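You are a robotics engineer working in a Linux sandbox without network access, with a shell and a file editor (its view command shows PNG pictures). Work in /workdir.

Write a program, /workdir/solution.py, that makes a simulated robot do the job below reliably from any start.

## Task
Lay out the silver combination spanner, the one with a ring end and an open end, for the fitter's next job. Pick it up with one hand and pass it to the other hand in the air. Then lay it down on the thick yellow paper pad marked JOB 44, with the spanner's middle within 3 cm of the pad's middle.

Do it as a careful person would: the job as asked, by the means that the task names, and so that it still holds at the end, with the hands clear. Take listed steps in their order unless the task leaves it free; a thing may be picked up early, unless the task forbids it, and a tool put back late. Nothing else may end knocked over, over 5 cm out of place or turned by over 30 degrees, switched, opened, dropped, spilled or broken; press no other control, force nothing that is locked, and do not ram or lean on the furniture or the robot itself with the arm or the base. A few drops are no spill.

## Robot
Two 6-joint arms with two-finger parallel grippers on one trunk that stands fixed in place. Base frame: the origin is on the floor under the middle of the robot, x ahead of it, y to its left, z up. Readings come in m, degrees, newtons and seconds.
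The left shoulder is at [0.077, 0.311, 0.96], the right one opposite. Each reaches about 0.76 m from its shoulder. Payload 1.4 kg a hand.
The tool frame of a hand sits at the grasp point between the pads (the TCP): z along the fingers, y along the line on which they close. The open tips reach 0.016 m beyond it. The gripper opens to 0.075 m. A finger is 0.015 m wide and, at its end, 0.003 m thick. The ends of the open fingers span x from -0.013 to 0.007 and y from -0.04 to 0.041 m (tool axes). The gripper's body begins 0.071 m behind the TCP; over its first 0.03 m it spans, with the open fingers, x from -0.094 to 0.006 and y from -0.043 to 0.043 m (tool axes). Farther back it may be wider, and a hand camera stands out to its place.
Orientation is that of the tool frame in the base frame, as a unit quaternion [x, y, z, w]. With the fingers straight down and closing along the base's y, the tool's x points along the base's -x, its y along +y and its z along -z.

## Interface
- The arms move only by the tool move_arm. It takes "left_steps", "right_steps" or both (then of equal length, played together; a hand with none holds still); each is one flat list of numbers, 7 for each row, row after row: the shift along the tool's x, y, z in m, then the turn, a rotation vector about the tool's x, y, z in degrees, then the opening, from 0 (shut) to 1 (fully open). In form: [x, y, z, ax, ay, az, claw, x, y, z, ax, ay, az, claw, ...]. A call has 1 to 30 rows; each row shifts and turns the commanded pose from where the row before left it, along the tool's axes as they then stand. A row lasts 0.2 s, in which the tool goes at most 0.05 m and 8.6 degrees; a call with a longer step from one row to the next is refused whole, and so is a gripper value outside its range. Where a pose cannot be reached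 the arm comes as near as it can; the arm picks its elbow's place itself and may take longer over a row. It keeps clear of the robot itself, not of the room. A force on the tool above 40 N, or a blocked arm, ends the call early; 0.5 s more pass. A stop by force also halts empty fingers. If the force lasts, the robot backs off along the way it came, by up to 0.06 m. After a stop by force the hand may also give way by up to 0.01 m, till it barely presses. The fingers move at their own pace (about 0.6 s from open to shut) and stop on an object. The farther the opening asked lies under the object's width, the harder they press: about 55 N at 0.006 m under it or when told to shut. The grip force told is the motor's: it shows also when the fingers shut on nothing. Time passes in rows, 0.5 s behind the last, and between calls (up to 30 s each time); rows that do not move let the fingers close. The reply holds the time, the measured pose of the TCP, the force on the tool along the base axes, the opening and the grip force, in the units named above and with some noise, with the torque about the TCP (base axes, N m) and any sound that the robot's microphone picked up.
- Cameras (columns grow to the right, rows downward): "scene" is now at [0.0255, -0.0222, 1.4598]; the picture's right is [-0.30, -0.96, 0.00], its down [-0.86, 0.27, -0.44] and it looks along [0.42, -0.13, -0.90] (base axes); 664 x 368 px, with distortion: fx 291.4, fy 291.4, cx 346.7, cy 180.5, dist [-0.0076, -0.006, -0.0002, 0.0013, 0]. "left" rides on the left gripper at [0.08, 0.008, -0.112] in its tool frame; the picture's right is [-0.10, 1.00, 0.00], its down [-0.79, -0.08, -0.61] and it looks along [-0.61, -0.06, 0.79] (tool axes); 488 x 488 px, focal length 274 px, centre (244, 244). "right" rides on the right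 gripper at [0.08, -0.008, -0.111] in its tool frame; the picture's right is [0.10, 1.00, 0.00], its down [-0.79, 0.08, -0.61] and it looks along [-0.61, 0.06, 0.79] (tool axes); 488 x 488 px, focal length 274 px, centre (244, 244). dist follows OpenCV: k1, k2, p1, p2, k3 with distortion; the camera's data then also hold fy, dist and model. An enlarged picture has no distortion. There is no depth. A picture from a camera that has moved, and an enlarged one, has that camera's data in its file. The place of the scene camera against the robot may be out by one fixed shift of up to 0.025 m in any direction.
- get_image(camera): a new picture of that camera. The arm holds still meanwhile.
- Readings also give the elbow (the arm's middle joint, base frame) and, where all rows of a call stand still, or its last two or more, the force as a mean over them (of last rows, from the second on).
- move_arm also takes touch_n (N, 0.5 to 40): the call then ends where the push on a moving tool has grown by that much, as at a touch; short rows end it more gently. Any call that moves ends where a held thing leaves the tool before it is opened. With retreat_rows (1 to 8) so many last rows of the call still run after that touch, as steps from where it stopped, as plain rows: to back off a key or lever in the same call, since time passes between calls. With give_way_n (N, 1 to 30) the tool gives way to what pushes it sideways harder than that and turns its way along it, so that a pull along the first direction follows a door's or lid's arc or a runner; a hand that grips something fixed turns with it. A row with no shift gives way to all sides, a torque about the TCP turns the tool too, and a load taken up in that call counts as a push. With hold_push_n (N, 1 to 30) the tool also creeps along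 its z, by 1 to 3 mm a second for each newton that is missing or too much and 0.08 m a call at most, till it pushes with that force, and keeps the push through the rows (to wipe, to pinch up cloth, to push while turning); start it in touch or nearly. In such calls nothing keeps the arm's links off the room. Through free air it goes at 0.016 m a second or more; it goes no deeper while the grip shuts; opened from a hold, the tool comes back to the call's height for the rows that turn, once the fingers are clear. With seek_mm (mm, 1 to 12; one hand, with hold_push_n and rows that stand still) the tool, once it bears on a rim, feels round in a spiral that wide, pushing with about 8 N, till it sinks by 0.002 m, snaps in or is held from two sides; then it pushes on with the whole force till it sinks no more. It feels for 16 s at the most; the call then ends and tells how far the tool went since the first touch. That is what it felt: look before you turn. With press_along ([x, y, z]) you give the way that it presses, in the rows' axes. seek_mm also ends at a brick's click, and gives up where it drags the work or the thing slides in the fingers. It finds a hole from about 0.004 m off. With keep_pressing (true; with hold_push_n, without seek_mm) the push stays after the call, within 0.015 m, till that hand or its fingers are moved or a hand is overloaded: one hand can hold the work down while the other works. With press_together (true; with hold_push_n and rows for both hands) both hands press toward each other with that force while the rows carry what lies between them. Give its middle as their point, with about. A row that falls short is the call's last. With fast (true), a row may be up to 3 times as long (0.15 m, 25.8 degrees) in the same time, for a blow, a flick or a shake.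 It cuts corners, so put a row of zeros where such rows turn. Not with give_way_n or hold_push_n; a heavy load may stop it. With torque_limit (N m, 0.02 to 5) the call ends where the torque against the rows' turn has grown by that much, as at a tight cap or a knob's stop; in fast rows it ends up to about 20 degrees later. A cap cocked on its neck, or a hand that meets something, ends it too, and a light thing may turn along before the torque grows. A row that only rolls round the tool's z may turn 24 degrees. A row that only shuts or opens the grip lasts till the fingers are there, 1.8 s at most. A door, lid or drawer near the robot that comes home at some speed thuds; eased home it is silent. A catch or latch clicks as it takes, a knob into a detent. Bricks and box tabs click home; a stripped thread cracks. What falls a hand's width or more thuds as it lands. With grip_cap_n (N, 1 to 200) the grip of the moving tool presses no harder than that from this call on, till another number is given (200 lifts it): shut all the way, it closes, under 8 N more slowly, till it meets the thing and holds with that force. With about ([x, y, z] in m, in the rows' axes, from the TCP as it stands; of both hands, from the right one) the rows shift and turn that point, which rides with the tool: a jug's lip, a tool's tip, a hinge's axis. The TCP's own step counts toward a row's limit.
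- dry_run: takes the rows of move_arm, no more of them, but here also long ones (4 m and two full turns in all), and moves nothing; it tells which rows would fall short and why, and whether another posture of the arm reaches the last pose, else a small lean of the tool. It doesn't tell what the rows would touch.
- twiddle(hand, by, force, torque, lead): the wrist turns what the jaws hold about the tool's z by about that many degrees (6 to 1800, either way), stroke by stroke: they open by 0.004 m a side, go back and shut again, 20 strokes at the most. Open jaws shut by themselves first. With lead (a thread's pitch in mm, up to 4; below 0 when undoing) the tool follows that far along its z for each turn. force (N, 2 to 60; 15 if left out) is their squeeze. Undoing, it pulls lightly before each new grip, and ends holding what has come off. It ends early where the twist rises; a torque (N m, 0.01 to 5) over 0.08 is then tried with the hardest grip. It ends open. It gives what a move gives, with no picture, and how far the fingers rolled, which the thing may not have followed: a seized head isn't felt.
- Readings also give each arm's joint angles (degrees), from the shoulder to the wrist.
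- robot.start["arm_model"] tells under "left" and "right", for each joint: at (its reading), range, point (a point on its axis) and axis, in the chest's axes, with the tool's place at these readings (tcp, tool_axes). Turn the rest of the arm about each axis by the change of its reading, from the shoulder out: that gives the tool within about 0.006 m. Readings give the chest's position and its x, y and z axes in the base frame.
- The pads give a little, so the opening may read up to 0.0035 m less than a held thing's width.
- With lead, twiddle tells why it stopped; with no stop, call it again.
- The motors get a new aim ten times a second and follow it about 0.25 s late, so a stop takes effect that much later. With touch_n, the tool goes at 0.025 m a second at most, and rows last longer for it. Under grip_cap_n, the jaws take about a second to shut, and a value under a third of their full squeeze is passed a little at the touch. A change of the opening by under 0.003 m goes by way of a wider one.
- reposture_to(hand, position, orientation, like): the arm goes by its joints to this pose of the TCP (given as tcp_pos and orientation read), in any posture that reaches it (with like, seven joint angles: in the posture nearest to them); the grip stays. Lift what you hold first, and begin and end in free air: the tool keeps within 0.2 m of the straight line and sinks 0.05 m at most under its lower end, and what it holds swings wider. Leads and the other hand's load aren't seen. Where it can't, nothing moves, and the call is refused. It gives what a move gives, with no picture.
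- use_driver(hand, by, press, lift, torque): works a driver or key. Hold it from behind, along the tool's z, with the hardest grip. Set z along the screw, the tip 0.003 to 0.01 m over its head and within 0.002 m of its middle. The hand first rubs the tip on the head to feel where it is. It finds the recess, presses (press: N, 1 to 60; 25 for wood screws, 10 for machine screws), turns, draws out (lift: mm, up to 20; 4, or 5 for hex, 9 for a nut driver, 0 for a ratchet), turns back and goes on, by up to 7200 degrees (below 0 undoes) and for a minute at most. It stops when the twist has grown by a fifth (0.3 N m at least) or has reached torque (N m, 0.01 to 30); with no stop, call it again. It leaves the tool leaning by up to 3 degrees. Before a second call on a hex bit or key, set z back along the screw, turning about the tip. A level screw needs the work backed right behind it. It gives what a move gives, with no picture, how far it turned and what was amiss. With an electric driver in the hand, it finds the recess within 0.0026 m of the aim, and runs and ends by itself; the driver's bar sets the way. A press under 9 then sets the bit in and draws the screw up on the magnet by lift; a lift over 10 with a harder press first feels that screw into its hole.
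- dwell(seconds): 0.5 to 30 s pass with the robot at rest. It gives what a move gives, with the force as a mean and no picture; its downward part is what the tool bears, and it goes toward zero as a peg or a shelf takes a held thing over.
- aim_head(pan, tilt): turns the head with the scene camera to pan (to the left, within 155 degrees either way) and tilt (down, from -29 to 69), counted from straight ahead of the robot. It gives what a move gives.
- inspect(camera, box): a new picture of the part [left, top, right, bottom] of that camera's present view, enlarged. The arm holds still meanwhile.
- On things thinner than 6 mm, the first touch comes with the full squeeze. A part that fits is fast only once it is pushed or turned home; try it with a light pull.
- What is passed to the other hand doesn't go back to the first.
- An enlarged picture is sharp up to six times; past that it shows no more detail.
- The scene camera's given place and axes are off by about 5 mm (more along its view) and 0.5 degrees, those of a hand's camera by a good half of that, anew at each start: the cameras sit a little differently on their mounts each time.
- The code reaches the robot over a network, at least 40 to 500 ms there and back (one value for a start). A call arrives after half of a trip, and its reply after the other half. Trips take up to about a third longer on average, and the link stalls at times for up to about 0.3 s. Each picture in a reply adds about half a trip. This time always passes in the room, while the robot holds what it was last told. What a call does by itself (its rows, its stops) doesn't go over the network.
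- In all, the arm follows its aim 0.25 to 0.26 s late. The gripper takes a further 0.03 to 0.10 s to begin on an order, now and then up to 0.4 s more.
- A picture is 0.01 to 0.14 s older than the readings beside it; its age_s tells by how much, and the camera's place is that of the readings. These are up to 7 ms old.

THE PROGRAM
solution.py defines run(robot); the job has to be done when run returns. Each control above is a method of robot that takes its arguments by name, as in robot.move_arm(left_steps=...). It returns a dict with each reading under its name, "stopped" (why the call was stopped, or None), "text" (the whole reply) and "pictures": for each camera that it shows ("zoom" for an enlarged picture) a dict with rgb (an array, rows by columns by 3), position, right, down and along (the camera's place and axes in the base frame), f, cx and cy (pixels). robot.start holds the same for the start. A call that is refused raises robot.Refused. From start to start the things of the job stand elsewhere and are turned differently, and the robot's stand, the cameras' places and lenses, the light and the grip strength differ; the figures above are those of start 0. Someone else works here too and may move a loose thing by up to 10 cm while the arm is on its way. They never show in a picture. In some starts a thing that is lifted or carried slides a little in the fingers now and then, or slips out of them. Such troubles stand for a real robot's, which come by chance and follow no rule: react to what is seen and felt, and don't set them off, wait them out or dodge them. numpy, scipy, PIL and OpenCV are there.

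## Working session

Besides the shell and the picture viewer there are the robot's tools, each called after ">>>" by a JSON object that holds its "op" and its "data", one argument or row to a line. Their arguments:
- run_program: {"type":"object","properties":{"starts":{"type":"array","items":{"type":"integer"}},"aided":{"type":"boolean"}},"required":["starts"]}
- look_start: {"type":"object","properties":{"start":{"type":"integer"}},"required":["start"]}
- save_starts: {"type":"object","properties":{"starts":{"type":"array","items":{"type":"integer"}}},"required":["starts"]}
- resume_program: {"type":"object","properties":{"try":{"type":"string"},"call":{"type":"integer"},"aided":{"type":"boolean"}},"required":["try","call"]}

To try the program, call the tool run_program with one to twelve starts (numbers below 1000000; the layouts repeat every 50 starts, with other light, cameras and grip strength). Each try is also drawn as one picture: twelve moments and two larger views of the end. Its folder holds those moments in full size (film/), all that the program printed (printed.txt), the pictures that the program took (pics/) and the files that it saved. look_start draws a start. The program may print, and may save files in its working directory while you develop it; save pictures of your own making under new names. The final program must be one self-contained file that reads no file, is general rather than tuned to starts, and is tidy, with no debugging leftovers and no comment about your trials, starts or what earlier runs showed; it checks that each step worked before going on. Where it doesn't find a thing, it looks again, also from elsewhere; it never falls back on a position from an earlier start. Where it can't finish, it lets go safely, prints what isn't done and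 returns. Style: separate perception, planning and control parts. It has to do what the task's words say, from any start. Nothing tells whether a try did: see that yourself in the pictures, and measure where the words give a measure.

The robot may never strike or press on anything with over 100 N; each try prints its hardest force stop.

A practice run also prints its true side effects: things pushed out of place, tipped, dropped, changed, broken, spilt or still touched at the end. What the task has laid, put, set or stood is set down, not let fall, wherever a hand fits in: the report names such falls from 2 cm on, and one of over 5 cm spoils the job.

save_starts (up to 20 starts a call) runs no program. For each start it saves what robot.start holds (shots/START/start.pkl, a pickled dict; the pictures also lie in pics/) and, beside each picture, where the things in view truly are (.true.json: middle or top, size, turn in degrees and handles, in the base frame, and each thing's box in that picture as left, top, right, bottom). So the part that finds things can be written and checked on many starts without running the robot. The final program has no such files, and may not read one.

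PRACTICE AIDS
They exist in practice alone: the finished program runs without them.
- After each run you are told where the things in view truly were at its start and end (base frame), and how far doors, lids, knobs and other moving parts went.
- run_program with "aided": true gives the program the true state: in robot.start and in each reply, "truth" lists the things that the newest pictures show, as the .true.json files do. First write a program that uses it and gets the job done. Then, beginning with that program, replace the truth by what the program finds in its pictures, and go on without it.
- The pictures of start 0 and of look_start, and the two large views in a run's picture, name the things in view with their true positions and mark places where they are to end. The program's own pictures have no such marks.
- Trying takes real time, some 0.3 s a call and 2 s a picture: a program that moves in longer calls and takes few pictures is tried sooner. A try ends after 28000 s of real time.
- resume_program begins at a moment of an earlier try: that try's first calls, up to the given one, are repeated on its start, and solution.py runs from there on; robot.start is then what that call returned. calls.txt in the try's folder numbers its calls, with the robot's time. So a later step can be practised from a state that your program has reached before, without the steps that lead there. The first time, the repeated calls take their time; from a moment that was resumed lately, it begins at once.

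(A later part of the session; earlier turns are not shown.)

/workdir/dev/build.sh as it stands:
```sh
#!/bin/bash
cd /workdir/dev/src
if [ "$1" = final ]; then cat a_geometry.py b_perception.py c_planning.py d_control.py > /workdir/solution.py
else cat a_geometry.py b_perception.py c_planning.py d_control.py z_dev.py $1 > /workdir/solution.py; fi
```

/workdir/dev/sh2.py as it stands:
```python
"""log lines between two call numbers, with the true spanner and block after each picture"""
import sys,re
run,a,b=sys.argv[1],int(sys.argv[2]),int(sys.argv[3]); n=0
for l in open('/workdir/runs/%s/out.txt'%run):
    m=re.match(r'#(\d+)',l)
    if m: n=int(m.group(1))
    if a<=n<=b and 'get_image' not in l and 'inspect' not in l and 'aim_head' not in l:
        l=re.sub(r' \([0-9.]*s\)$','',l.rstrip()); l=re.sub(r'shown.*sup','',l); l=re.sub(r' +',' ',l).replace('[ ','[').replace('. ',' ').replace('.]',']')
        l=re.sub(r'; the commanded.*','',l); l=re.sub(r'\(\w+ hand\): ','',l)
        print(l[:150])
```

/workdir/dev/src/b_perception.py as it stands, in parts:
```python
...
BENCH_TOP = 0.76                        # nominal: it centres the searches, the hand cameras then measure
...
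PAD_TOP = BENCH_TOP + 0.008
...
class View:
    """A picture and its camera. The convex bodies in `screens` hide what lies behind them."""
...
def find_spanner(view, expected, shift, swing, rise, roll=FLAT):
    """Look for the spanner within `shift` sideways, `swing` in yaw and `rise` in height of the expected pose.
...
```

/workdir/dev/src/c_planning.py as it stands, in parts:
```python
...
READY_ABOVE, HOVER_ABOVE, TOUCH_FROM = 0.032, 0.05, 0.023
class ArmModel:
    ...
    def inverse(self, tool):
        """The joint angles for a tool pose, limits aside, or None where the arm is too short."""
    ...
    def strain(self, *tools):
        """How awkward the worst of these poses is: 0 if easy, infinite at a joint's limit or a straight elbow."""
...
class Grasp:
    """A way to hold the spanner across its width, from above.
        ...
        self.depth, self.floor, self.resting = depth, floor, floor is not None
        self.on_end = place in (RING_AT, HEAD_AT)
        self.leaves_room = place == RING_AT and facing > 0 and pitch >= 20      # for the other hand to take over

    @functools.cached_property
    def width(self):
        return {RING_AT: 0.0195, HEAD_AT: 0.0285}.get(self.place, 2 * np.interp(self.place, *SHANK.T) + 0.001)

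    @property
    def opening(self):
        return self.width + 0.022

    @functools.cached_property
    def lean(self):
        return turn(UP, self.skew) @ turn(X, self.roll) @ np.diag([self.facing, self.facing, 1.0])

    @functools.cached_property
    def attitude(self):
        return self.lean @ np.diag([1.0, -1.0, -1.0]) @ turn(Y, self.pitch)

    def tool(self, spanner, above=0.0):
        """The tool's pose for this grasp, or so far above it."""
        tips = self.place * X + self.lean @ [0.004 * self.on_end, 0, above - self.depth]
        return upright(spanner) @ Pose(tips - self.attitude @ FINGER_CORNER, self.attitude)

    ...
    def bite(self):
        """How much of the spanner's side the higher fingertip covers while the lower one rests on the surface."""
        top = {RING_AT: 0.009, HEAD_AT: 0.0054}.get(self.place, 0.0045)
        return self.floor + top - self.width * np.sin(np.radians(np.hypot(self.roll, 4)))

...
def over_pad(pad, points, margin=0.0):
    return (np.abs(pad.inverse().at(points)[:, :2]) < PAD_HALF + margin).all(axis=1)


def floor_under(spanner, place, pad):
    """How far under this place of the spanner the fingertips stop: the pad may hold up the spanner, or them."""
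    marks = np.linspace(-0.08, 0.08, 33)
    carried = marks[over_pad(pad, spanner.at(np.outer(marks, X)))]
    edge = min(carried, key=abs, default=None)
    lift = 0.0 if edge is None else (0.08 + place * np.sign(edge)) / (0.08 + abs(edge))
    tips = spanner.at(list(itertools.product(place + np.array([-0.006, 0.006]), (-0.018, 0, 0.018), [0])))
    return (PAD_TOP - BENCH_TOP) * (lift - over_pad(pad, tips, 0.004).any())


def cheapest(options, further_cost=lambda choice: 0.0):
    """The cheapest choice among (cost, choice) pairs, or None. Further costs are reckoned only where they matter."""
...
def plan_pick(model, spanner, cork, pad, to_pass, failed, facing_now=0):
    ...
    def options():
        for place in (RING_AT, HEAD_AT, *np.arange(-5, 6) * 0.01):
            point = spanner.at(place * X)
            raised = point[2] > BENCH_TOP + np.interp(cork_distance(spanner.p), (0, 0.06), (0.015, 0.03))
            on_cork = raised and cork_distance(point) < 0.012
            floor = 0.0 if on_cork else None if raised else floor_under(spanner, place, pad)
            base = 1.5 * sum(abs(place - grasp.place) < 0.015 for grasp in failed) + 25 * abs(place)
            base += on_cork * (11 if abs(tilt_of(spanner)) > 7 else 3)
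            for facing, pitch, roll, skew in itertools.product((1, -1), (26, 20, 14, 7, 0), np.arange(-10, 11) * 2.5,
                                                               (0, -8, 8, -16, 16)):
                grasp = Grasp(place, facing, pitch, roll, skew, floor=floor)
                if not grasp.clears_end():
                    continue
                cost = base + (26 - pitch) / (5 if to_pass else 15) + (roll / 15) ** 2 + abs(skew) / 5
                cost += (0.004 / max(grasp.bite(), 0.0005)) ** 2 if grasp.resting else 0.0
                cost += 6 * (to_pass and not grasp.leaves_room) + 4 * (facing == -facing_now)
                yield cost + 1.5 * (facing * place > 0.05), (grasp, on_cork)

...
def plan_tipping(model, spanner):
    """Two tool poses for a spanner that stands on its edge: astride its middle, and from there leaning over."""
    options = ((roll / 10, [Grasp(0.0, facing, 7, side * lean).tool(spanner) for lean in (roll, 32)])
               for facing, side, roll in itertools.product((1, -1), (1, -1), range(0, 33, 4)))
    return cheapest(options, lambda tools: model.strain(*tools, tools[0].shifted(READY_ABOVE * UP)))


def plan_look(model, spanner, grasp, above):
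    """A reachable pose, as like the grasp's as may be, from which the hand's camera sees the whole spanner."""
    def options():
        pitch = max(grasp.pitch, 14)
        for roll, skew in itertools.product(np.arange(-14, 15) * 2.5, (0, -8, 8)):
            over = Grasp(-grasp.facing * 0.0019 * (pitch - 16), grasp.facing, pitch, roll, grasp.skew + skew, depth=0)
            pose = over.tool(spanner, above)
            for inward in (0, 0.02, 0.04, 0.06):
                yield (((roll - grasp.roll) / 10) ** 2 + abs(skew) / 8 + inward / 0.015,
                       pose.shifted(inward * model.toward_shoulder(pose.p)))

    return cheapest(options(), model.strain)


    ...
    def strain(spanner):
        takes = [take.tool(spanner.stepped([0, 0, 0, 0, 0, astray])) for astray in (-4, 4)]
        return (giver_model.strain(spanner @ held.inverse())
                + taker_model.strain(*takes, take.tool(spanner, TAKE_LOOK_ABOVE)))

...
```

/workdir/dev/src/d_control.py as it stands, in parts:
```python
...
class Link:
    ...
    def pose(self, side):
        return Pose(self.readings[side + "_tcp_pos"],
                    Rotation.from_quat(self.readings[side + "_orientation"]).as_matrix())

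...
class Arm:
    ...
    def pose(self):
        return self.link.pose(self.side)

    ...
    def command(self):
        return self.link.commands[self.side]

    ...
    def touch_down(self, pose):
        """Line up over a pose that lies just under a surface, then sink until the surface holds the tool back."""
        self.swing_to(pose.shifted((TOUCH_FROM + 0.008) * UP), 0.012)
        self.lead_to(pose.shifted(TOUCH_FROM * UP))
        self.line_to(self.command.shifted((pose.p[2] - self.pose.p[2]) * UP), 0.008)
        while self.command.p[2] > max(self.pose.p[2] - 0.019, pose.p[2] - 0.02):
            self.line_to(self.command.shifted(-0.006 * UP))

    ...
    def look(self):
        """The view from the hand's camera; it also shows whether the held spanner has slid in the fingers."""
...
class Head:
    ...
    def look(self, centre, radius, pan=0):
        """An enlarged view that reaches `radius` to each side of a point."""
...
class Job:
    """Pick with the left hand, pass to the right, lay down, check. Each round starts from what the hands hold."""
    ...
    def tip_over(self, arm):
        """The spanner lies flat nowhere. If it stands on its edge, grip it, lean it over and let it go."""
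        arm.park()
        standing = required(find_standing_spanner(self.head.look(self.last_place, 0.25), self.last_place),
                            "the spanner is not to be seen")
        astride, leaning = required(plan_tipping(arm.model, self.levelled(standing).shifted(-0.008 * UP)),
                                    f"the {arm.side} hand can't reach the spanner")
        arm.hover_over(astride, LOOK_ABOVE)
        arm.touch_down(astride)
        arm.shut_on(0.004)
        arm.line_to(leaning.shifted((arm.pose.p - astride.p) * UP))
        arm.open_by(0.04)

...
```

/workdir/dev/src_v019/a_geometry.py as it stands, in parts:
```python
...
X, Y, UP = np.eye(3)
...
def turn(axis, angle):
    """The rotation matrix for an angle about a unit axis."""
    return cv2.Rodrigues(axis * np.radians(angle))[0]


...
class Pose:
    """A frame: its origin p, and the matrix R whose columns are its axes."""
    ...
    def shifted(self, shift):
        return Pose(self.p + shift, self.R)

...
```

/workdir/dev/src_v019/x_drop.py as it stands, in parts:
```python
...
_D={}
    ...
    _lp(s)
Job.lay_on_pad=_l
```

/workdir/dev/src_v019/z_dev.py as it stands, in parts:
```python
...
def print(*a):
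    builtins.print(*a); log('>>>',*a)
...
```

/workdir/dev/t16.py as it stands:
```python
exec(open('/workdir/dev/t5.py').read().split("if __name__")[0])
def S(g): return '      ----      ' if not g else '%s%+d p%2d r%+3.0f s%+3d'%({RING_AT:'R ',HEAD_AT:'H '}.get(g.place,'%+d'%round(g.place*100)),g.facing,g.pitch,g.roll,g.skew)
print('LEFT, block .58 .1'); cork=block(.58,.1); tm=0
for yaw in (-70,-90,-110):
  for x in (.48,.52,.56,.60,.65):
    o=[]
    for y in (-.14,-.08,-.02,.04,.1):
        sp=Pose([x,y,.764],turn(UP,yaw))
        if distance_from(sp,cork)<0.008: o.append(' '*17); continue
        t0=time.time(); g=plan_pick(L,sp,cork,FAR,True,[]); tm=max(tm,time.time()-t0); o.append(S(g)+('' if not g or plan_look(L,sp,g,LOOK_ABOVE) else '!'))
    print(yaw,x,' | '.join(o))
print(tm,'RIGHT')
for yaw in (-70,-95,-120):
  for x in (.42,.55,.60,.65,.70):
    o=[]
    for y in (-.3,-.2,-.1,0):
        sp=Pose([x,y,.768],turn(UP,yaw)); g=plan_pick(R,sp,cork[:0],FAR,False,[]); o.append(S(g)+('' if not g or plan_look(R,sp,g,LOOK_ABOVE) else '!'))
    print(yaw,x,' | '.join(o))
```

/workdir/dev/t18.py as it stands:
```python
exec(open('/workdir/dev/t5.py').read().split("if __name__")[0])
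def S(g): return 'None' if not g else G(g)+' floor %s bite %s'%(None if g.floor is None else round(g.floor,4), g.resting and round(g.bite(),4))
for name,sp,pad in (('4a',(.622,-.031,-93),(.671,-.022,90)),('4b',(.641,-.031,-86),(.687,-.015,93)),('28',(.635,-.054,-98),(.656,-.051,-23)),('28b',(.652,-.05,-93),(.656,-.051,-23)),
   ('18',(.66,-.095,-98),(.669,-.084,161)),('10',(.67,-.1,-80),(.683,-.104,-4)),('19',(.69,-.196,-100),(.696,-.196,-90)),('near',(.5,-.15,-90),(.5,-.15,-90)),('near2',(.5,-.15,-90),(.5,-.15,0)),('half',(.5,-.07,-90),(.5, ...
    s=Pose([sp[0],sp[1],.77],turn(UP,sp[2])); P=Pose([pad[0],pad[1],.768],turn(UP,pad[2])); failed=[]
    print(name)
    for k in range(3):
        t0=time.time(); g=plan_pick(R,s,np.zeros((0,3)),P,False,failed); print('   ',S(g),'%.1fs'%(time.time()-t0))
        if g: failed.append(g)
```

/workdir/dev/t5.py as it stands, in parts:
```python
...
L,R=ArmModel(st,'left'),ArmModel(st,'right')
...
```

```bash
cd /workdir; python3 dev/sh2.py 020_start19 0 40 | grep -v -E 'find_pad|find_cork' | head -40
```

```text
 find_spanner [0.645 -0.047 0.785] y-97.5 t-4.4 up1.00 whole1 h0.76 r0.88 s0.67 | true [0.635 -0.059 0.764] y-100 t1
 plan_pick place 0.040 f-1 p26 r10.0 sk0 rest1
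#5 t146.9 right rows20 [0.622 -0.069 0.875] w0.0749 F [-15 -3 -1] [14 62 0 44 52 71 112]
 find_spanner [0.632 -0.058 0.762] y-98.6 t-3.3 up1.00 whole1 h0.87 r0.94 s0.99 | true [0.635 -0.059 0.764] y-100 t1
 plan_pick place 0.040 f-1 p20 r7.5 sk0 rest1
#7 t152.9 right rows7 [0.62 -0.097 0.805] w0.0354 F [-7 -0 1] [12 70 0 41 55 74 111]
 track_spanner None | true [0.566 -0.068 0.764] y-96 t1
>>> Setback: the spanner is not under the hand.
#9 t155.7 right rows7 [0.609 -0.102 0.855] w0.0354 F [2 0 -3] [11 66 0 38 63 74 110]
#10 t160.1 right rows19 [0.27 -0.449 0.986] w0.0750 F [2 0 0] [-30 5 0 98 77 90 -30]
 find_spanner [0.573 -0.057 0.788] y-92.7 t-6.2 up0.99 whole1 h0.74 r0.91 s0.70 | true [0.566 -0.068 0.764] y-96 t1
 plan_pick place 0.000 f-1 p26 r0.0 sk0 rest1
#13 t177.7 right rows19 [0.57 -0.087 0.879] w0.0750 F [-3 -0 -0] [11 61 0 43 68 66 106]
 find_spanner [0.562 -0.068 0.763] y-94.8 t-5.3 up1.00 whole1 h0.82 r0.97 s0.99 | true [0.566 -0.068 0.764] y-96 t1
 plan_pick place 0.000 f-1 p20 r0.0 sk0 rest1
#15 t182.0 right rows7 [0.562 -0.074 0.808] w0.0343 F [1 -1 2] [14 62 0 55 55 71 110]
 track_spanner [0.562 -0.066 0.762] y-94.9 t-0.1 up1.00 | true [0.566 -0.068 0.764] y-96 t1
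#17 t183.4 right rows2 [0.562 -0.072 0.807] w0.0343 F [-1 -1 2] [15 63 0 55 55 71 111]
#18 t184.8 right rows4 [0.561 -0.07 0.786] w0.0343 F [-6 -2 1] [15 65 0 55 54 71 111]
#19 t186.2 right rows4 [0.562 -0.069 0.777] w0.0342 F [-8 -3 6] [15 66 0 54 52 71 111]
#20 t187.2 right rows2 [0.563 -0.068 0.777] w0.0341 F [-6 -2 7] [15 67 0 54 52 71 111]
#21 t189.5 right rows7 [0.568 -0.066 0.776] w0.0127 F [-7 -3 5] [15 67 0 53 51 71 111]
#22 t192.1 right rows10 [0.555 -0.071 0.839] w0.0127 F [1 0 -3] [15 62 0 47 66 72 111]
#23 t193.1 right rows2 [0.556 -0.07 0.855] w0.0127 F [-9 -4 -2] [15 62 0 44 69 72 111]
 plan_lay [0.694 -0.193 0.781] y-110.0 t-0.0 up0.94 tcp [0.69 -0.191 0.794]
#24 t197.4 right rows14 [0.687 -0.193 0.848] w0.0122 F [-5 -0 -1] [3 69 0 37 49 79 112]
 track_spanner [0.689 -0.194 0.834] y-110.1 t0.2 up0.94 | true [0.692 -0.194 0.835] y-110 t19
 plan_lay [0.683 -0.196 0.768] y-110.0 t0.0 up0.96 tcp [0.682 -0.195 0.782]
#26 t200.2 right rows4 [0.682 -0.198 0.818] w0.0122 F [2 0 0] [2 72 0 36 49 78 112]
#27 t201.4 right rows3 [0.681 -0.195 0.804] w0.0122 F [-2 1 1] [2 74 0 35 49 77 112]
#28 t202.8 right rows4 [0.683 -0.196 0.786] w0.0122 F [2 1 2] [2 75 0 37 45 77 112]
#29 t203.8 right rows2 [0.686 -0.195 0.786] w0.0122 F [-8 0 3] [2 75 0 38 43 76 112]
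#30 t204.8 right rows2 [0.686 -0.194 0.786] w0.0122 F [5 0 2] [2 75 0 38 43 76 112]
 track_spanner [0.687 -0.195 0.772] y-110.5 t-1.0 up0.96 | true [0.692 -0.196 0.773] y-110 t17
#32 t207.7 right rows2 [0.689 -0.193 0.788] w0.0244 F [0 -0 -0] [2 75 0 38 43 76 112]
#33 t210.3 right rows10 [0.664 -0.195 0.852] w0.0244 F [4 1 -1] [2 66 0 40 54 76 112]
#34 t211.7 right rows3 [0.665 -0.195 0.864] w0.0244 F [4 1 -0] [2 66 0 37 56 76 112]
#35 t216.3 right rows20 [0.274 -0.448 0.981] w0.0749 F [7 -2 2] [-30 5 0 99 76 90 -30]
 find_spanner [0.699 -0.182 0.794] y-109.1 t-2.5 up1.00 whole1 h0.71 r0.81 s0.93 | true [0.69 -0.195 0.772] y-110 t1
>>> The spanner's middle lies 0.9 cm from the pad's.
```

```bash
cd /workdir; cat > dev/t20.py <<'E'
exec(open('/workdir/dev/t5.py').read().split("if __name__")[0])
s0=Pose([.52,-.06,.84],turn(UP,-90)); g=Grasp(.01,-1,26,depth=.01); held=g.tool(s0).inverse()@s0
for x in (.46,.48,.5,.53):
  for y in (-.1,-.2,-.3):
    for roll in (70,80,88):
        t=Pose([x,y,.774],turn(UP,-90)@turn(X,roll))@held.inverse(); a=R.inverse(t)
        print(x,y,roll,None if a is None else a.round(),R.strain(t).__round__(1) if np.isfinite(R.strain(t)) else 'inf')
E
python3 dev/t20.py
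```

```text
0.46 -0.1 70 [ 15.  60. 142. -94.  78.  95.] inf
0.46 -0.1 80 [  15.   69.  139. -109.   79.   93.] inf
0.46 -0.1 88 [  16.   77.  135. -120.   80.   91.] inf
0.46 -0.2 70 [ -6.  59. 144. -92.  59.  88.] inf
0.46 -0.2 80 [  -6.   69.  141. -110.   58.   89.] inf
0.46 -0.2 88 [  -6.   77.  136. -122.   58.   90.] inf
0.46 -0.3 70 [-25.  56. 139. -77.  41.  77.] 0.0
0.46 -0.3 80 [-25.  67. 136. -98.  39.  83.] inf
0.46 -0.3 88 [ -26.   75.  132. -114.   38.   89.] inf
0.48 -0.1 70 [ 14.  59. 138. -89.  77.  95.] inf
0.48 -0.1 80 [  14.   68.  135. -104.   78.   93.] inf
0.48 -0.1 88 [  14.   75.  131. -115.   78.   91.] inf
0.48 -0.2 70 [ -5.  58. 140. -87.  59.  88.] inf
0.48 -0.2 80 [  -5.   68.  137. -105.   59.   89.] inf
0.48 -0.2 88 [  -5.   76.  133. -116.   59.   90.] inf
0.48 -0.3 70 [-23.  56. 134. -74.  42.  78.] 0.0
0.48 -0.3 80 [-24.  66. 132. -95.  41.  84.] inf
0.48 -0.3 88 [ -24.   74.  128. -109.   40.   89.] inf
0.5 -0.1 70 [ 13.  59. 134. -84.  76.  95.] 1.2
0.5 -0.1 80 [  13.   68.  131. -100.   77.   92.] inf
0.5 -0.1 88 [  14.   74.  127. -110.   78.   90.] inf
0.5 -0.2 70 [ -5.  58. 136. -83.  59.  88.] 0.5
0.5 -0.2 80 [  -5.   67.  133. -100.   59.   89.] inf
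0.5 -0.2 88 [  -5.   75.  129. -112.   59.   90.] inf
0.5 -0.3 70 [-22.  57. 130. -71.  44.  79.] 0.0
0.5 -0.3 80 [-22.  66. 128. -91.  42.  84.] inf
0.5 -0.3 88 [ -23.   74.  124. -105.   41.   89.] inf
0.53 -0.1 70 [ 12.  59. 127. -78.  75.  94.] 0.0
0.53 -0.1 80 [ 12.  67. 125. -93.  76.  92.] inf
0.53 -0.1 88 [  12.   74.  121. -103.   76.   90.] inf
0.53 -0.2 70 [ -4.  59. 129. -76.  60.  88.] 0.0
0.53 -0.2 80 [ -5.  67. 126. -93.  60.  89.] inf
0.53 -0.2 88 [  -5.   74.  123. -104.   59.   90.] inf
0.53 -0.3 70 [-20.  58. 123. -66.  45.  80.] 0.0
0.53 -0.3 80 [-21.  67. 122. -85.  44.  85.] 1.6
0.53 -0.3 88 [-21.  74. 118. -99.  43.  89.] inf
```

```bash
cd /workdir; python3 - <<'E'
exec(open('/workdir/dev/t5.py').read().split("if __name__")[0])
c=pickle.load(open('/workdir/runs/019_start19/calls.pkl','rb'))
V=lambda i: View(list(c[i][2]['pictures'].values())[0])
for i in (51,52,56,57,63,80,81,82,86,87):
    for place in ([.68,-.195,.83],[.66,-.22,.8]):
        s=find_spanner(V(i),Pose(place,turn(UP,-90)),.07,40,.03,90); print(i,None if s is None else (s.pose.p,round(s.score,2)),end='  ')
    print()
for p in ([.69,-.18],[.62,-.03],[.5,-.2],[.67,-.02]):
    t=plan_tipping(R,Pose([*p,.764],turn(UP,-100))); print(p,t and [R.inverse(k).round() for k in t])
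for p in ([.6,.02],[.52,-.05],[.63,-.05]):
    t=plan_tipping(L,Pose([*p,.764],turn(UP,-90))); print(p,t and [L.inverse(k).round() for k in t])
E
```

```text
51 (array([ 0.697, -0.17 ,  0.805]), np.float64(0.84))  51 (array([ 0.697, -0.17 ,  0.805]), np.float64(0.84))  
52 (array([ 0.697, -0.17 ,  0.804]), np.float64(0.89))  52 (array([ 0.697, -0.17 ,  0.804]), np.float64(0.89))  
56 (array([ 0.693, -0.169,  0.803]), np.float64(0.91))  56 (array([ 0.693, -0.169,  0.804]), np.float64(0.92))  
57 (array([ 0.694, -0.169,  0.803]), np.float64(0.85))  57 (array([ 0.693, -0.169,  0.803]), np.float64(0.85))  
63 None  63 None  
80 (array([ 0.679, -0.164,  0.821]), np.float64(0.67))  80 (array([ 0.677, -0.164,  0.823]), np.float64(0.66))  
81 None  81 None  
82 None  82 None  
86 (array([ 0.683, -0.164,  0.813]), np.float64(0.81))  86 (array([ 0.68 , -0.163,  0.816]), np.float64(0.79))  
87 None  87 (array([ 0.684, -0.167,  0.813]), np.float64(0.6))  
[0.69, -0.18] [array([  8.,  71.,  49.,  31.,  91., 105.]), array([  8.,  68.,  58.,  22.,  93., 105.])]
[0.62, -0.03] None
[0.5, -0.2] [array([ 20.,  60.,  65.,  59.,  96., -60.]), array([ 26.,  43., 106.,   8., 114., -57.])]
[0.67, -0.02] None
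[0.6, 0.02] [array([ 24.,  72.,  44.,  47.,  90., 113.]), array([ 26.,  59.,  76.,  13.,  97., 112.])]
[0.52, -0.05] None
[0.63, -0.05] None
```

```bash
cd /workdir; python3 - <<'E'
p='dev/src/c_planning.py'; s=open(p).read()
a=s.index("    options = ((roll / 10, [Grasp"); b=s.index("def plan_look(")
s=s[:a]+'''    ways = itertools.product((1, -1), (1, -1), range(0, 33, 4), (0, -12, 12, -24, 24))
    options = ((roll / 10 + abs(skew) / 8, [Grasp(0.0, facing, 10, side * lean, skew).tool(spanner)
                                            for lean in (roll, 32)]) for facing, side, roll, skew in ways)
    return cheapest(options, lambda tools: model.strain(*tools, tools[0].shifted(READY_ABOVE * UP)))


'''+s[b:]
open(p,'w').write(s)
p='dev/src/d_control.py'; s=open(p).read()
s=s.replace("self.head.look(self.last_place, 0.25)","self.head.look(self.last_place, 0.2)")
open(p,'w').write(s)
exec(open('/workdir/dev/t5.py').read().split("if __name__")[0])
for p in ([.69,-.18],[.62,-.03],[.5,-.2],[.67,-.02]):
    t=plan_tipping(R,Pose([*p,.764],turn(UP,-100))); print(p,t and [R.inverse(k).round() for k in t])
for p in ([.6,.02],[.52,-.05],[.63,-.05]):
    t=plan_tipping(L,Pose([*p,.764],turn(UP,-90))); print(p,t and [L.inverse(k).round() for k in t])
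E
python3 dev/sh2.py 019_start11 36 75 | grep -v -E 'find_cork'
```

```text
[0.69, -0.18] [array([  6.,  76.,  38.,  40.,  87., 105.]), array([  7.,  68.,  59.,  20.,  89., 104.])]
[0.62, -0.03] [array([ 21.,  72.,  45.,  41.,  87., 108.]), array([ 22.,  62.,  70.,  14.,  91., 107.])]
[0.5, -0.2] [array([ 21.,  62.,  62.,  61.,  99., -59.]), array([ 27.,  45., 103.,  11., 117., -55.])]
[0.67, -0.02] [array([ 21.,  78.,  37.,  31.,  90., 106.]), array([ 21.,  78.,  37.,  31.,  90., 106.])]
[0.6, 0.02] [array([ 23.,  70.,  47.,  44.,  87., 112.]), array([ 25.,  59.,  77.,  11.,  93., 111.])]
[0.52, -0.05] [array([ 31.,  71.,  45.,  53.,  83., 109.]), array([ 34.,  53.,  89.,   5.,  92., 108.])]
[0.63, -0.05] [array([ 28.,  78.,  38.,  31.,  88., 103.]), array([ 28.,  78.,  38.,  31.,  88., 103.])]
#36 t113.4 right rows7 [0.49 -0.171 0.818] w0.0345 F [0 -1 2] [2 42 0 94 39 65 100]
 track_spanner [0.487 -0.164 0.777] y-96.9 t-0.0 up1.00 | true [0.485 -0.166 0.77 ] y-97 t2
#38 t115.8 right rows2 [0.489 -0.169 0.817] w0.0345 F [-0 -0 2] [3 42 0 94 39 65 100]
#39 t117.1 right rows3 [0.487 -0.168 0.803] w0.0345 F [2 0 1] [3 43 0 96 36 64 101]
#40 t118.6 right rows4 [0.487 -0.167 0.785] w0.0345 F [-4 -1 4] [3 46 0 97 32 64 101]
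#41 t119.8 right rows2 [0.488 -0.166 0.785] w0.0345 F [-5 -1 6] [3 46 0 97 32 63 101]
#42 t120.9 right rows2 [0.489 -0.163 0.785] w0.0345 F [-3 -1 6] [3 46 0 96 31 62 101]
#43 t123.4 right rows7 [0.49 -0.161 0.785] w0.0126 F [-1 -1 7] [3 47 0 96 31 61 101]
#44 t126.3 right rows9 [0.481 -0.168 0.841] w0.0001 F [-0 -1 -1] [3 39 0 94 44 64 101] stopped in row 9 the held thing left the tool
>>> Setback: the right arm's move ended early: stopped in row 9 the held thing left the tool
#45 t127.6 right rows2 [0.481 -0.168 0.841] w0.0148 F [1 -0 0] [3 39 0 94 44 64 101]
#46 t129.0 right rows3 [0.479 -0.168 0.858] w0.0148 F [-1 0 -1] [3 37 0 92 48 64 101]
#47 t133.5 right rows19 [0.274 -0.45 0.979] w0.0750 F [2 -0 2] [-30 5 0 99 75 90 -30]
 find_pad [0.501 -0.161 0.775] y14.1 t1.4 up1.00 whole1 f0.89 l1.00 r1.00 t0.87 | true [0.491 -0.163 0.764] y14 t0
 find_spanner [0.473 -0.161 0.795] y-95.9 t-2.8 up1.00 whole1 h0.68 r0.93 s0.77 | true [0.476 -0.166 0.77 ] y-97 t2
 plan_pick place -0.050 f-1 p26 r0.0 sk0 rest1
#50 t155.3 right rows18 [0.469 -0.185 0.89 ] w0.0750 F [-4 -0 1] [0 31 0 93 52 64 97]
 find_spanner [0.478 -0.164 0.777] y-96.2 t-5.2 up1.00 whole1 h0.85 r0.91 s1.00 | true [0.476 -0.166 0.77 ] y-97 t2
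 find_pad [0.494 -0.159 0.774] y14.7 t0.8 up1.00 whole1 f0.85 l1.00 r1.00 t0.89 | true [0.491 -0.163 0.764] y14 t0
 plan_pick place -0.020 f-1 p26 r0.0 sk0 rest1
#52 t162.2 right rows7 [0.482 -0.148 0.819] w0.0340 F [1 0 1] [5 40 0 97 37 64 103]
 track_spanner [0.479 -0.164 0.777] y-96.2 t-0.0 up1.00 | true [0.476 -0.166 0.77 ] y-97 t2
#54 t164.5 right rows2 [0.481 -0.148 0.818] w0.0340 F [-2 -0 1] [6 41 0 97 37 64 103]
#55 t165.8 right rows3 [0.482 -0.147 0.805] w0.0340 F [0 -1 2] [6 42 0 97 35 65 103]
#56 t167.5 right rows5 [0.482 -0.147 0.786] w0.0340 F [-1 -0 3] [6 45 0 97 32 65 103]
#57 t168.7 right rows2 [0.484 -0.145 0.785] w0.0340 F [-3 -2 6] [6 45 0 97 31 64 103]
#58 t169.8 right rows2 [0.485 -0.143 0.785] w0.0340 F [-3 -0 7] [6 46 0 97 30 63 103]
#59 t172.2 right rows7 [0.486 -0.141 0.784] w0.0124 F [-5 -1 7] [6 46 0 97 30 62 103]
#60 t174.7 right rows9 [0.474 -0.148 0.838] w0.0124 F [-5 -1 -2] [6 38 0 95 43 65 103]
 plan_lay [0.494 -0.159 0.778] y-95.0 t0.0 up1.00 tcp [0.496 -0.136 0.785]
#61 t176.2 right rows3 [0.493 -0.139 0.834] w0.0124 F [-8 1 0] [6 42 0 90 42 63 103]
 track_spanner [0.495 -0.156 0.827] y-95.9 t0.8 up1.00 | true [0.492 -0.158 0.819] y-96 t3
 find_pad [0.509 -0.154 0.774] y13.6 t-0.7 up1.00 whole1 f1.00 l1.00 r1.00 t1.00 | true [0.504 -0.158 0.764] y12 t0
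 plan_lay [0.509 -0.154 0.779] y-95.0 t-0.0 up1.00 tcp [0.506 -0.137 0.786]
#63 t179.2 right rows3 [0.503 -0.138 0.816] w0.0124 F [-4 -0 0] [6 46 0 88 41 63 102]
#64 t180.4 right rows2 [0.506 -0.137 0.809] w0.0124 F [-5 -1 0] [6 48 0 87 40 62 102]
#65 t181.9 right rows4 [0.511 -0.136 0.789] w0.0124 F [-0 -0 1] [6 51 0 87 36 62 102]
#66 t183.0 right rows2 [0.511 -0.136 0.786] w0.0124 F [0 0 2] [6 51 0 87 36 62 102]
#67 t184.2 right rows2 [0.512 -0.135 0.786] w0.0122 F [-3 -0 4] [6 51 0 87 35 62 102]
#68 t185.3 right rows2 [0.514 -0.133 0.786] w0.0122 F [-3 -0 5] [6 52 0 87 34 61 102]
#69 t186.5 right rows2 [0.514 -0.132 0.785] w0.0122 F [-5 -1 7] [6 52 0 87 34 60 102]
 track_spanner [0.517 -0.15 0.777] y-94.3 t-2.5 up1.00 | true [0.515 -0.15 0.77 ] y-95 t1
 find_pad [0.509 -0.156 0.773] y13.5 t-0.6 up1.00 whole1 f0.60 l1.00 r1.00 t1.00 | true [0.505 -0.158 0.764] y12 t0
#71 t190.3 right rows2 [0.515 -0.131 0.787] w0.0244 F [2 -0 -0] [6 52 0 87 34 59 102]
#72 t193.1 right rows10 [0.507 -0.134 0.859] w0.0244 F [1 -1 -2] [6 44 0 82 49 61 102]
#73 t197.4 right rows18 [0.273 -0.448 0.979] w0.0749 F [3 -1 2] [-30 5 0 99 76 90 -30]
 find_pad [0.513 -0.156 0.775] y13.1 t1.3 up1.00 whole1 f0.87 l1.00 r1.00 t0.87 | true [0.503 -0.158 0.764] y13 t0
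 find_spanner [0.509 -0.144 0.795] y-93.0 t-2.9 up1.00 whole1 h0.70 r0.92 s0.76 | true [0.513 -0.15 0.77 ] y-94 t2
>>> The spanner's middle lies 1.1 cm from the pad's.
>>> Done: the spanner was passed from the left hand to the right and lies on the pad.
```

```bash
cd /workdir; python3 - <<'E'
p='dev/src/c_planning.py'; s=open(p).read()
def rep(a,b):
    global s
    assert s.count(a)==1,(s.count(a),a)
    s=s.replace(a,b)
rep("(0.004 / max(grasp.bite(), 0.0005)) ** 2","(0.005 / max(grasp.bite(), 0.0006)) ** 2")
rep("    return (PAD_TOP - BENCH_TOP) * (lift - over_pad(pad, tips, 0.004).any())","    return (PAD_TOP - BENCH_TOP) * lift - (PAD_TOP - BENCH_TOP + 0.001) * over_pad(pad, tips, 0.004).any()")
open(p,'w').write(s)
p='dev/src/d_control.py'; s=open(p).read()
rep("""        while self.command.p[2] > max(self.pose.p[2] - 0.019, pose.p[2] - 0.02):
""","""        while self.command.p[2] > max(self.pose.p[2] - 0.019, pose.p[2] - 0.02) and self.push < 5:
""")
rep("""    @property
    def angles(self):""","""    @property
    def push(self):
        return self.link.readings[self.side + "_wrist_force"][2]

    @property
    def angles(self):""")
open(p,'w').write(s)
E
python3 dev/t18.py | cut -c1-90; python3 dev/t16.py | tail -16
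python3 - <<'E'
# upward force readings in free air and in contact
import pickle,glob,numpy as np
F=[]
for r in sorted(glob.glob('/workdir/runs/01[6-9]_*')):
    c=pickle.load(open(r+'/calls.pkl','rb'))
    for n,k,x in c:
        if n=='move_arm':
            s='left' if 'left_steps' in k else 'right'
            if x[s+'_tcp_pos'][2]>0.815: F.append(x[s+'_wrist_force'][2])
print(len(F),np.percentile(F,[1,50,90,99,99.9,100]))
E
```

```text
4a
    place 0.072 f-1 p26 r2.5 sk-8 rest1 floor 0.0 bite 0.0031 0.2s
    place 0.072 f-1 p26 r2.5 sk-8 rest1 floor 0.0 bite 0.0031 0.2s
    place 0.072 f-1 p26 r2.5 sk-8 rest1 floor 0.0 bite 0.0031 0.2s
4b
    place 0.072 f-1 p26 r7.5 sk-16 rest1 floor 0.0 bite 0.0012 0.3s
    place 0.072 f-1 p26 r7.5 sk-16 rest1 floor 0.0 bite 0.0012 0.2s
    place 0.072 f-1 p26 r7.5 sk-16 rest1 floor 0.0 bite 0.0012 0.2s
28
    place 0.072 f-1 p20 r7.5 sk0 rest1 floor 0.008 bite 0.0092 0.2s
    place 0.072 f-1 p20 r7.5 sk0 rest1 floor 0.008 bite 0.0092 0.2s
    place 0.072 f-1 p20 r7.5 sk0 rest1 floor 0.008 bite 0.0092 0.3s
28b
    place 0.072 f-1 p20 r15.0 sk0 rest1 floor 0.008 bite 0.0058 0.3s
    place 0.072 f-1 p20 r15.0 sk0 rest1 floor 0.008 bite 0.0058 0.3s
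    place 0.072 f-1 p20 r15.0 sk0 rest1 floor 0.008 bite 0.0058 0.4s
18
    place 0.072 f-1 p20 r12.5 sk0 rest1 floor 0.008 bite 0.0069 0.2s
    place 0.040 f-1 p7 r17.5 sk0 rest1 floor 0.008 bite 0.0084 0.2s
    place 0.072 f-1 p20 r12.5 sk0 rest1 floor 0.008 bite 0.0069 0.3s
10
    place -0.077 f-1 p20 r25.0 sk-8 rest1 floor 0.008 bite 0.0087 0.7s
    place -0.077 f-1 p20 r25.0 sk-8 rest1 floor 0.008 bite 0.0087 0.7s
    place 0.072 f-1 p14 r22.5 sk-16 rest1 floor 0.008 bite 0.0023 0.7s
19
    place 0.030 f-1 p26 r10.0 sk-16 rest1 floor -0.001 bite 0.0011 0.8s
    place 0.030 f-1 p26 r10.0 sk-16 rest1 floor -0.001 bite 0.0011 0.8s
    place 0.030 f-1 p26 r10.0 sk-16 rest1 floor -0.001 bite 0.0011 0.8s
near
    place -0.077 f1 p14 r7.5 sk0 rest1 floor 0.008 bite 0.0141 0.2s
    place 0.000 f-1 p26 r0.0 sk0 rest1 floor -0.001 bite 0.0027 0.2s
    place -0.020 f-1 p26 r0.0 sk0 rest1 floor -0.001 bite 0.0027 0.2s
near2
    place -0.050 f-1 p26 r0.0 sk0 rest1 floor 0.008 bite 0.0117 0.2s
    place 0.050 f1 p26 r0.0 sk0 rest1 floor 0.008 bite 0.0114 0.2s
    place 0.072 f-1 p26 r0.0 sk0 rest1 floor 0.008 bite 0.0114 0.2s
half
    place 0.000 f-1 p26 r0.0 sk0 rest1 floor 0.0051 bite 0.0088 0.2s
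    place 0.020 f-1 p26 r0.0 sk0 rest1 floor 0.0064 bite 0.01 0.2s
    place -0.020 f-1 p26 r0.0 sk0 rest1 floor 0.0038 bite 0.0075 0.2s
1.5718746185302734 RIGHT
-70 0.42 +0+1 p20 r +0 s +0 | +0+1 p20 r +0 s +0 | +0+1 p20 r +0 s +0 | +0-1 p20 r +0 s +0
-70 0.55 +0+1 p20 r +0 s +0 | +0+1 p20 r +0 s +0 | +0-1 p20 r +5 s +0 | +0-1 p20 r +5 s -8
-70 0.6 +0+1 p20 r +0 s +0 | +0+1 p20 r +5 s +0 | R -1 p14 r+12 s +0 | R -1 p20 r+18 s -8
-70 0.65 R +1 p20 r +8 s +0 | R +1 p 7 r+15 s +0 | R -1 p20 r+18 s-16 | +0-1 p20 r+25 s-16
-70 0.7 R +1 p20 r+15 s +8 | R +1 p20 r+20 s+16 |       ----       |       ----      
-95 0.42 +0+1 p20 r +0 s +0 | +0+1 p20 r +0 s +0 | +0+1 p20 r +0 s +0 | +0+1 p 7 r +2 s +0
-95 0.55 +0+1 p20 r +0 s +0 | +0-1 p20 r +0 s +0 | +0-1 p20 r +0 s +0 | +0-1 p26 r +0 s +8
-95 0.6 +0-1 p20 r +5 s +0 | +0-1 p20 r +2 s +0 | +0-1 p20 r +2 s +0 | +4-1 p26 r +2 s +0
-95 0.65 R -1 p20 r+12 s -8 | +0-1 p26 r +2 s-16 | +2-1 p26 r +8 s -8 | +4-1 p26 r+15 s +0
-95 0.7 R -1 p20 r+20 s-16 | -4-1 p26 r+18 s-16 | H -1 p14 r+25 s +0 | H -1 p20 r+25 s -8
-120 0.42 +0+1 p20 r +0 s +0 | +0+1 p20 r +0 s +0 | +0+1 p14 r +0 s +0 | +0+1 p 0 r +0 s +0
-120 0.55 +0-1 p20 r +0 s +0 | +0+1 p 0 r +2 s +0 | +5+1 p 0 r +2 s +0 | H +1 p 0 r +5 s+16
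-120 0.6 +0-1 p26 r +0 s +0 | +1-1 p26 r +0 s +8 | +4-1 p26 r +0 s+16 | H +1 p 0 r+25 s +8
-120 0.65 +0-1 p26 r +2 s +0 | +3-1 p26 r +0 s +8 | +4-1 p26 r +2 s+16 |       ----      
-120 0.7 H -1 p26 r +2 s -8 | +4-1 p26 r+10 s +8 | +4-1 p26 r+15 s+16 |       ----      
1198 [-3.403  -0.1     1.5     3.203   6.1424  6.3   ]
```

```bash
cd /workdir; python3 - <<'E'
p='dev/mkdrop.py'; s=open(p).read()
s=s.replace("""    if r:
        goal""","""    if r:
        if r[0]=='e': r=r[1:]; _D['e']=1
        goal""")
s=s.replace("""Job.lay_on_pad=_l
""","""Job.lay_on_pad=_l
_sv=Job.survey
def _s(s,arm):
    v,sp=_sv(s,arm)
    if _D.pop('e',0):
        globals()['find_standing_spanner']=lambda view,place: sp.shifted(0.01*UP)
        return None,None
    return v,sp
Job.survey=_s
""")
open(p,'w').write(s)
E
python3 dev/mkdrop.py 69::e0.9 61::0.95 51:offer:1 68:0.03,-0.07,10:e0.4 76:-0.07,-0.03,0: 79:0,-0.05,-10:0.6 && dev/build.sh x_drop.py
```

```text
(no output)
```

>>> {"op": "run_program", "data": {
  "starts": [69,61,51,68,76,79],
  "aided": true
}}

```text
start 69: the program ran to its end; ended at 597 s after 240 calls; force stops 0; side effects: none; picture: runs/021_start69/film.png
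truly, at the start (base frame, m): spanner middle [0.63, 0.1, 0.792], turned -90.0 degrees; job card pad middle [0.696, -0.196, 0.764], turned -89.0 degrees; sanding block middle [0.63, 0.1, 0.775], turned -90.0 degrees; nut driver middle [0.6, 0.412, 0.775], turned -90.0 degrees
truly, at the end (base frame, m): spanner middle [0.739, -0.185, 0.77], turned -99.0 degrees; job card pad middle [0.702, -0.194, 0.764], turned -94.0 degrees; nut driver middle [0.6, 0.412, 0.775], turned -90.0 degrees; sponge middle [0.55, 0.72, 0.776]
truly, parts that move: gauge slider slides from 0 (shut) to 98 (open) mm: 0 at the start, 0 to 0 on the way, 0 at the end; parts scale tare button slides from 0 (shut) to 2 (open) mm: -0 at the start, -0 to -0 on the way, -0 at the end; bend key slides from 0 (shut) to 5 (open) mm: -0 at the start, -0 to -0 on the way, -0 at the end; other half of the number six blank turns from 0 (shut) to 90 (open) degrees: -0 at the start, -0 to -0 on the way, -0 at the end; other half of the number five blank turns from 0 (shut) to 90 (open) degrees: -0 at the start, -0 to -0 on the way, -0 at the end; control switch turns from -45 (shut) to 45 (open) degrees: 45 at the start, 45 to 45 on the way, 45 at the end
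scenario {'l': '', 'r': '0.95'}
Setback: rehearsed drop.
Setback: the right arm's move ended early: stopped in row 4 (right hand): the held thing left the tool; the commanded pose is now the measured one.
Setback: the right fingers stopped short of the spanner.
Setback: the right fingers stopped short of the spanner.
Setback: the right fingers stopped short of the spanner.
Setback: the right fingers did not shut on the spanner.
Setback: the right hand can't reach the spanner.
Setback: the right hand can't reach the spanner.
Setback: the right hand can't reach the spanner.
Setback: the right hand can't reach the spanner.
Setback: the right hand can't reach the spanner.
Setback: the right hand can't reach the spanner.
Not done: the spanner is not known to lie on the middle of the pad.

start 61: the program ran to its end; ended at 235 s after 98 calls; force stops 0; side effects: none; picture: runs/021_start61/film.png
truly, at the start (base frame, m): spanner middle [0.58, 0.1, 0.792], turned -90.0 degrees; job card pad middle [0.478, -0.17, 0.764], turned 14.0 degrees; sanding block middle [0.58, 0.1, 0.775], turned -90.0 degrees; nut driver middle [0.517, 0.38, 0.775], turned -90.0 degrees
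truly, at the end (base frame, m): spanner middle [0.485, -0.165, 0.77], turned -105.0 degrees; job card pad middle [0.478, -0.17, 0.764], turned 14.0 degrees; nut driver middle [0.517, 0.38, 0.775], turned -90.0 degrees; sponge middle [0.5, 0.72, 0.776]
truly, parts that move: gauge slider slides from 0 (shut) to 98 (open) mm: 0 at the start, 0 to 0 on the way, 0 at the end
scenario {'l': '0.03,-0.07,10', 'r': 'e0.4'}
Setback: rehearsed drop.
Setback: rehearsed drop.
The spanner's middle lies 0.6 cm from the pad's.
Done: the spanner was passed from the left hand to the right and lies on the pad.

start 51: the program ran to its end; ended at 296 s after 111 calls; force stops 0; side effects: none; picture: runs/021_start51/film.png
truly, at the start (base frame, m): spanner middle [0.58, 0.1, 0.792], turned -90.0 degrees; job card pad middle [0.64, -0.232, 0.764], turned -108.0 degrees; sponge middle [0.5, 0.72, 0.776]; nut driver middle [0.55, 0.283, 0.775], turned -90.0 degrees; wire brush middle [0.645, 0.8, 0.78], turned -88.0 degrees
truly, at the end (base frame, m): spanner middle [0.649, -0.223, 0.77], turned -110.0 degrees; job card pad middle [0.641, -0.228, 0.764], turned -109.0 degrees; sponge middle [0.5, 0.72, 0.776]; nut driver middle [0.55, 0.283, 0.775], turned -90.0 degrees
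truly, parts that move: gauge slider slides from 0 (shut) to 98 (open) mm: 0 at the start, 0 to 0 on the way, 0 at the end; bend key slides from 0 (shut) to 5 (open) mm: -0 at the start, -0 to -0 on the way, -0 at the end; parts scale tare button slides from 0 (shut) to 2 (open) mm: -0 at the start, -0 to -0 on the way, -0 at the end; control switch turns from -45 (shut) to 45 (open) degrees: 45 at the start, 45 to 45 on the way, 45 at the end
scenario {'l': 'offer', 'r': '1'}
Setback: rehearsed drop.
Setback: the left fingers did not shut on the spanner.
Setback: rehearsed drop.
The spanner's middle lies 1.0 cm from the pad's.
Done: the spanner was passed from the left hand to the right and lies on the pad.

start 68: the program ran to its end; ended at 149 s after 66 calls; force stops 0; side effects: none; picture: runs/021_start68/film.png
truly, at the start (base frame, m): spanner middle [0.58, 0.05, 0.792], turned -90.0 degrees; job card pad middle [0.669, -0.084, 0.764], turned 161.0 degrees; sanding block middle [0.58, 0.05, 0.775], turned -90.0 degrees; nut driver middle [0.622, 0.33, 0.775], turned -90.0 degrees
truly, at the end (base frame, m): spanner middle [0.675, -0.079, 0.77], turned -97.0 degrees; job card pad middle [0.668, -0.083, 0.764], turned 163.0 degrees; sponge middle [0.5, 0.67, 0.776]; nut driver middle [0.622, 0.33, 0.775], turned -90.0 degrees
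truly, parts that move: gauge slider slides from 0 (shut) to 98 (open) mm: 0 at the start, 0 to 0 on the way, 0 at the end; parts scale tare button slides from 0 (shut) to 2 (open) mm: -0 at the start, -0 to -0 on the way, -0 at the end; other half of the number five blank turns from 0 (shut) to 90 (open) degrees: -0 at the start, -0 to -0 on the way, -0 at the end; other half of the number four blank turns from 0 (shut) to 90 (open) degrees: -0 at the start, -0 to -0 on the way, -0 at the end
scenario {'l': '', 'r': '0.95'}
Setback: rehearsed drop.
The spanner's middle lies 0.5 cm from the pad's.
Done: the spanner was passed from the left hand to the right and lies on the pad.

start 76: the program ran to its end; ended at 208 s after 75 calls; force stops 0; side effects: none; picture: runs/021_start76/film.png
truly, at the start (base frame, m): spanner middle [0.58, 0.15, 0.792], turned -90.0 degrees; job card pad middle [0.648, -0.086, 0.764], turned 41.0 degrees; sponge middle [0.5, 0.77, 0.776]; nut driver middle [0.661, 0.43, 0.775], turned -90.0 degrees; sanding block middle [0.58, 0.15, 0.775], turned -90.0 degrees
truly, at the end (base frame, m): spanner middle [0.657, -0.076, 0.77], turned -97.0 degrees; job card pad middle [0.655, -0.076, 0.764], turned 42.0 degrees; sponge middle [0.5, 0.77, 0.776]; nut driver middle [0.661, 0.43, 0.775], turned -90.0 degrees
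truly, parts that move: gauge slider slides from 0 (shut) to 98 (open) mm: 0 at the start, 0 to 0 on the way, 0 at the end; other half of the number five blank turns from 0 (shut) to 90 (open) degrees: -0 at the start, -0 to -0 on the way, -0 at the end
scenario {'l': 'offer', 'r': '1'}
Setback: rehearsed drop.
Setback: rehearsed drop.
The spanner's middle lies 0.2 cm from the pad's.
Done: the spanner was passed from the left hand to the right and lies on the pad.

start 79: the program ran to its end; ended at 445 s after 153 calls; force stops 0; side effects: none; picture: runs/021_start79/film.png
truly, at the start (base frame, m): spanner middle [0.58, 0.05, 0.792], turned -90.0 degrees; job card pad middle [0.548, -0.292, 0.764], turned 33.0 degrees; nut driver middle [0.474, 0.33, 0.775], turned -90.0 degrees; sponge middle [0.5, 0.67, 0.776]; wire brush middle [0.645, 0.75, 0.78], turned -88.0 degrees; splayed bracket middle [0.768, 0.48, 0.779], turned -95.0 degrees
truly, at the end (base frame, m): spanner middle [0.549, -0.296, 0.77], turned -98.0 degrees; job card pad middle [0.542, -0.294, 0.764], turned 34.0 degrees; nut driver middle [0.474, 0.33, 0.775], turned -90.0 degrees; sponge middle [0.5, 0.67, 0.776]
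truly, parts that move: gauge slider slides from 0 (shut) to 98 (open) mm: 0 at the start, 0 to 0 on the way, 0 at the end; parts scale tare button slides from 0 (shut) to 2 (open) mm: -0 at the start, -0 to -0 on the way, -0 at the end; bend key slides from 0 (shut) to 5 (open) mm: -0 at the start, -0 to -0 on the way, -0 at the end
scenario {'l': '0,-0.05,-10', 'r': '0.6'}
Setback: rehearsed drop.
Setback: the left fingers did not shut on the spanner.
Setback: rehearsed drop.
The spanner's middle lies 0.5 cm from the pad's.
Done: the spanner was passed from the left hand to the right and lies on the pad.
```

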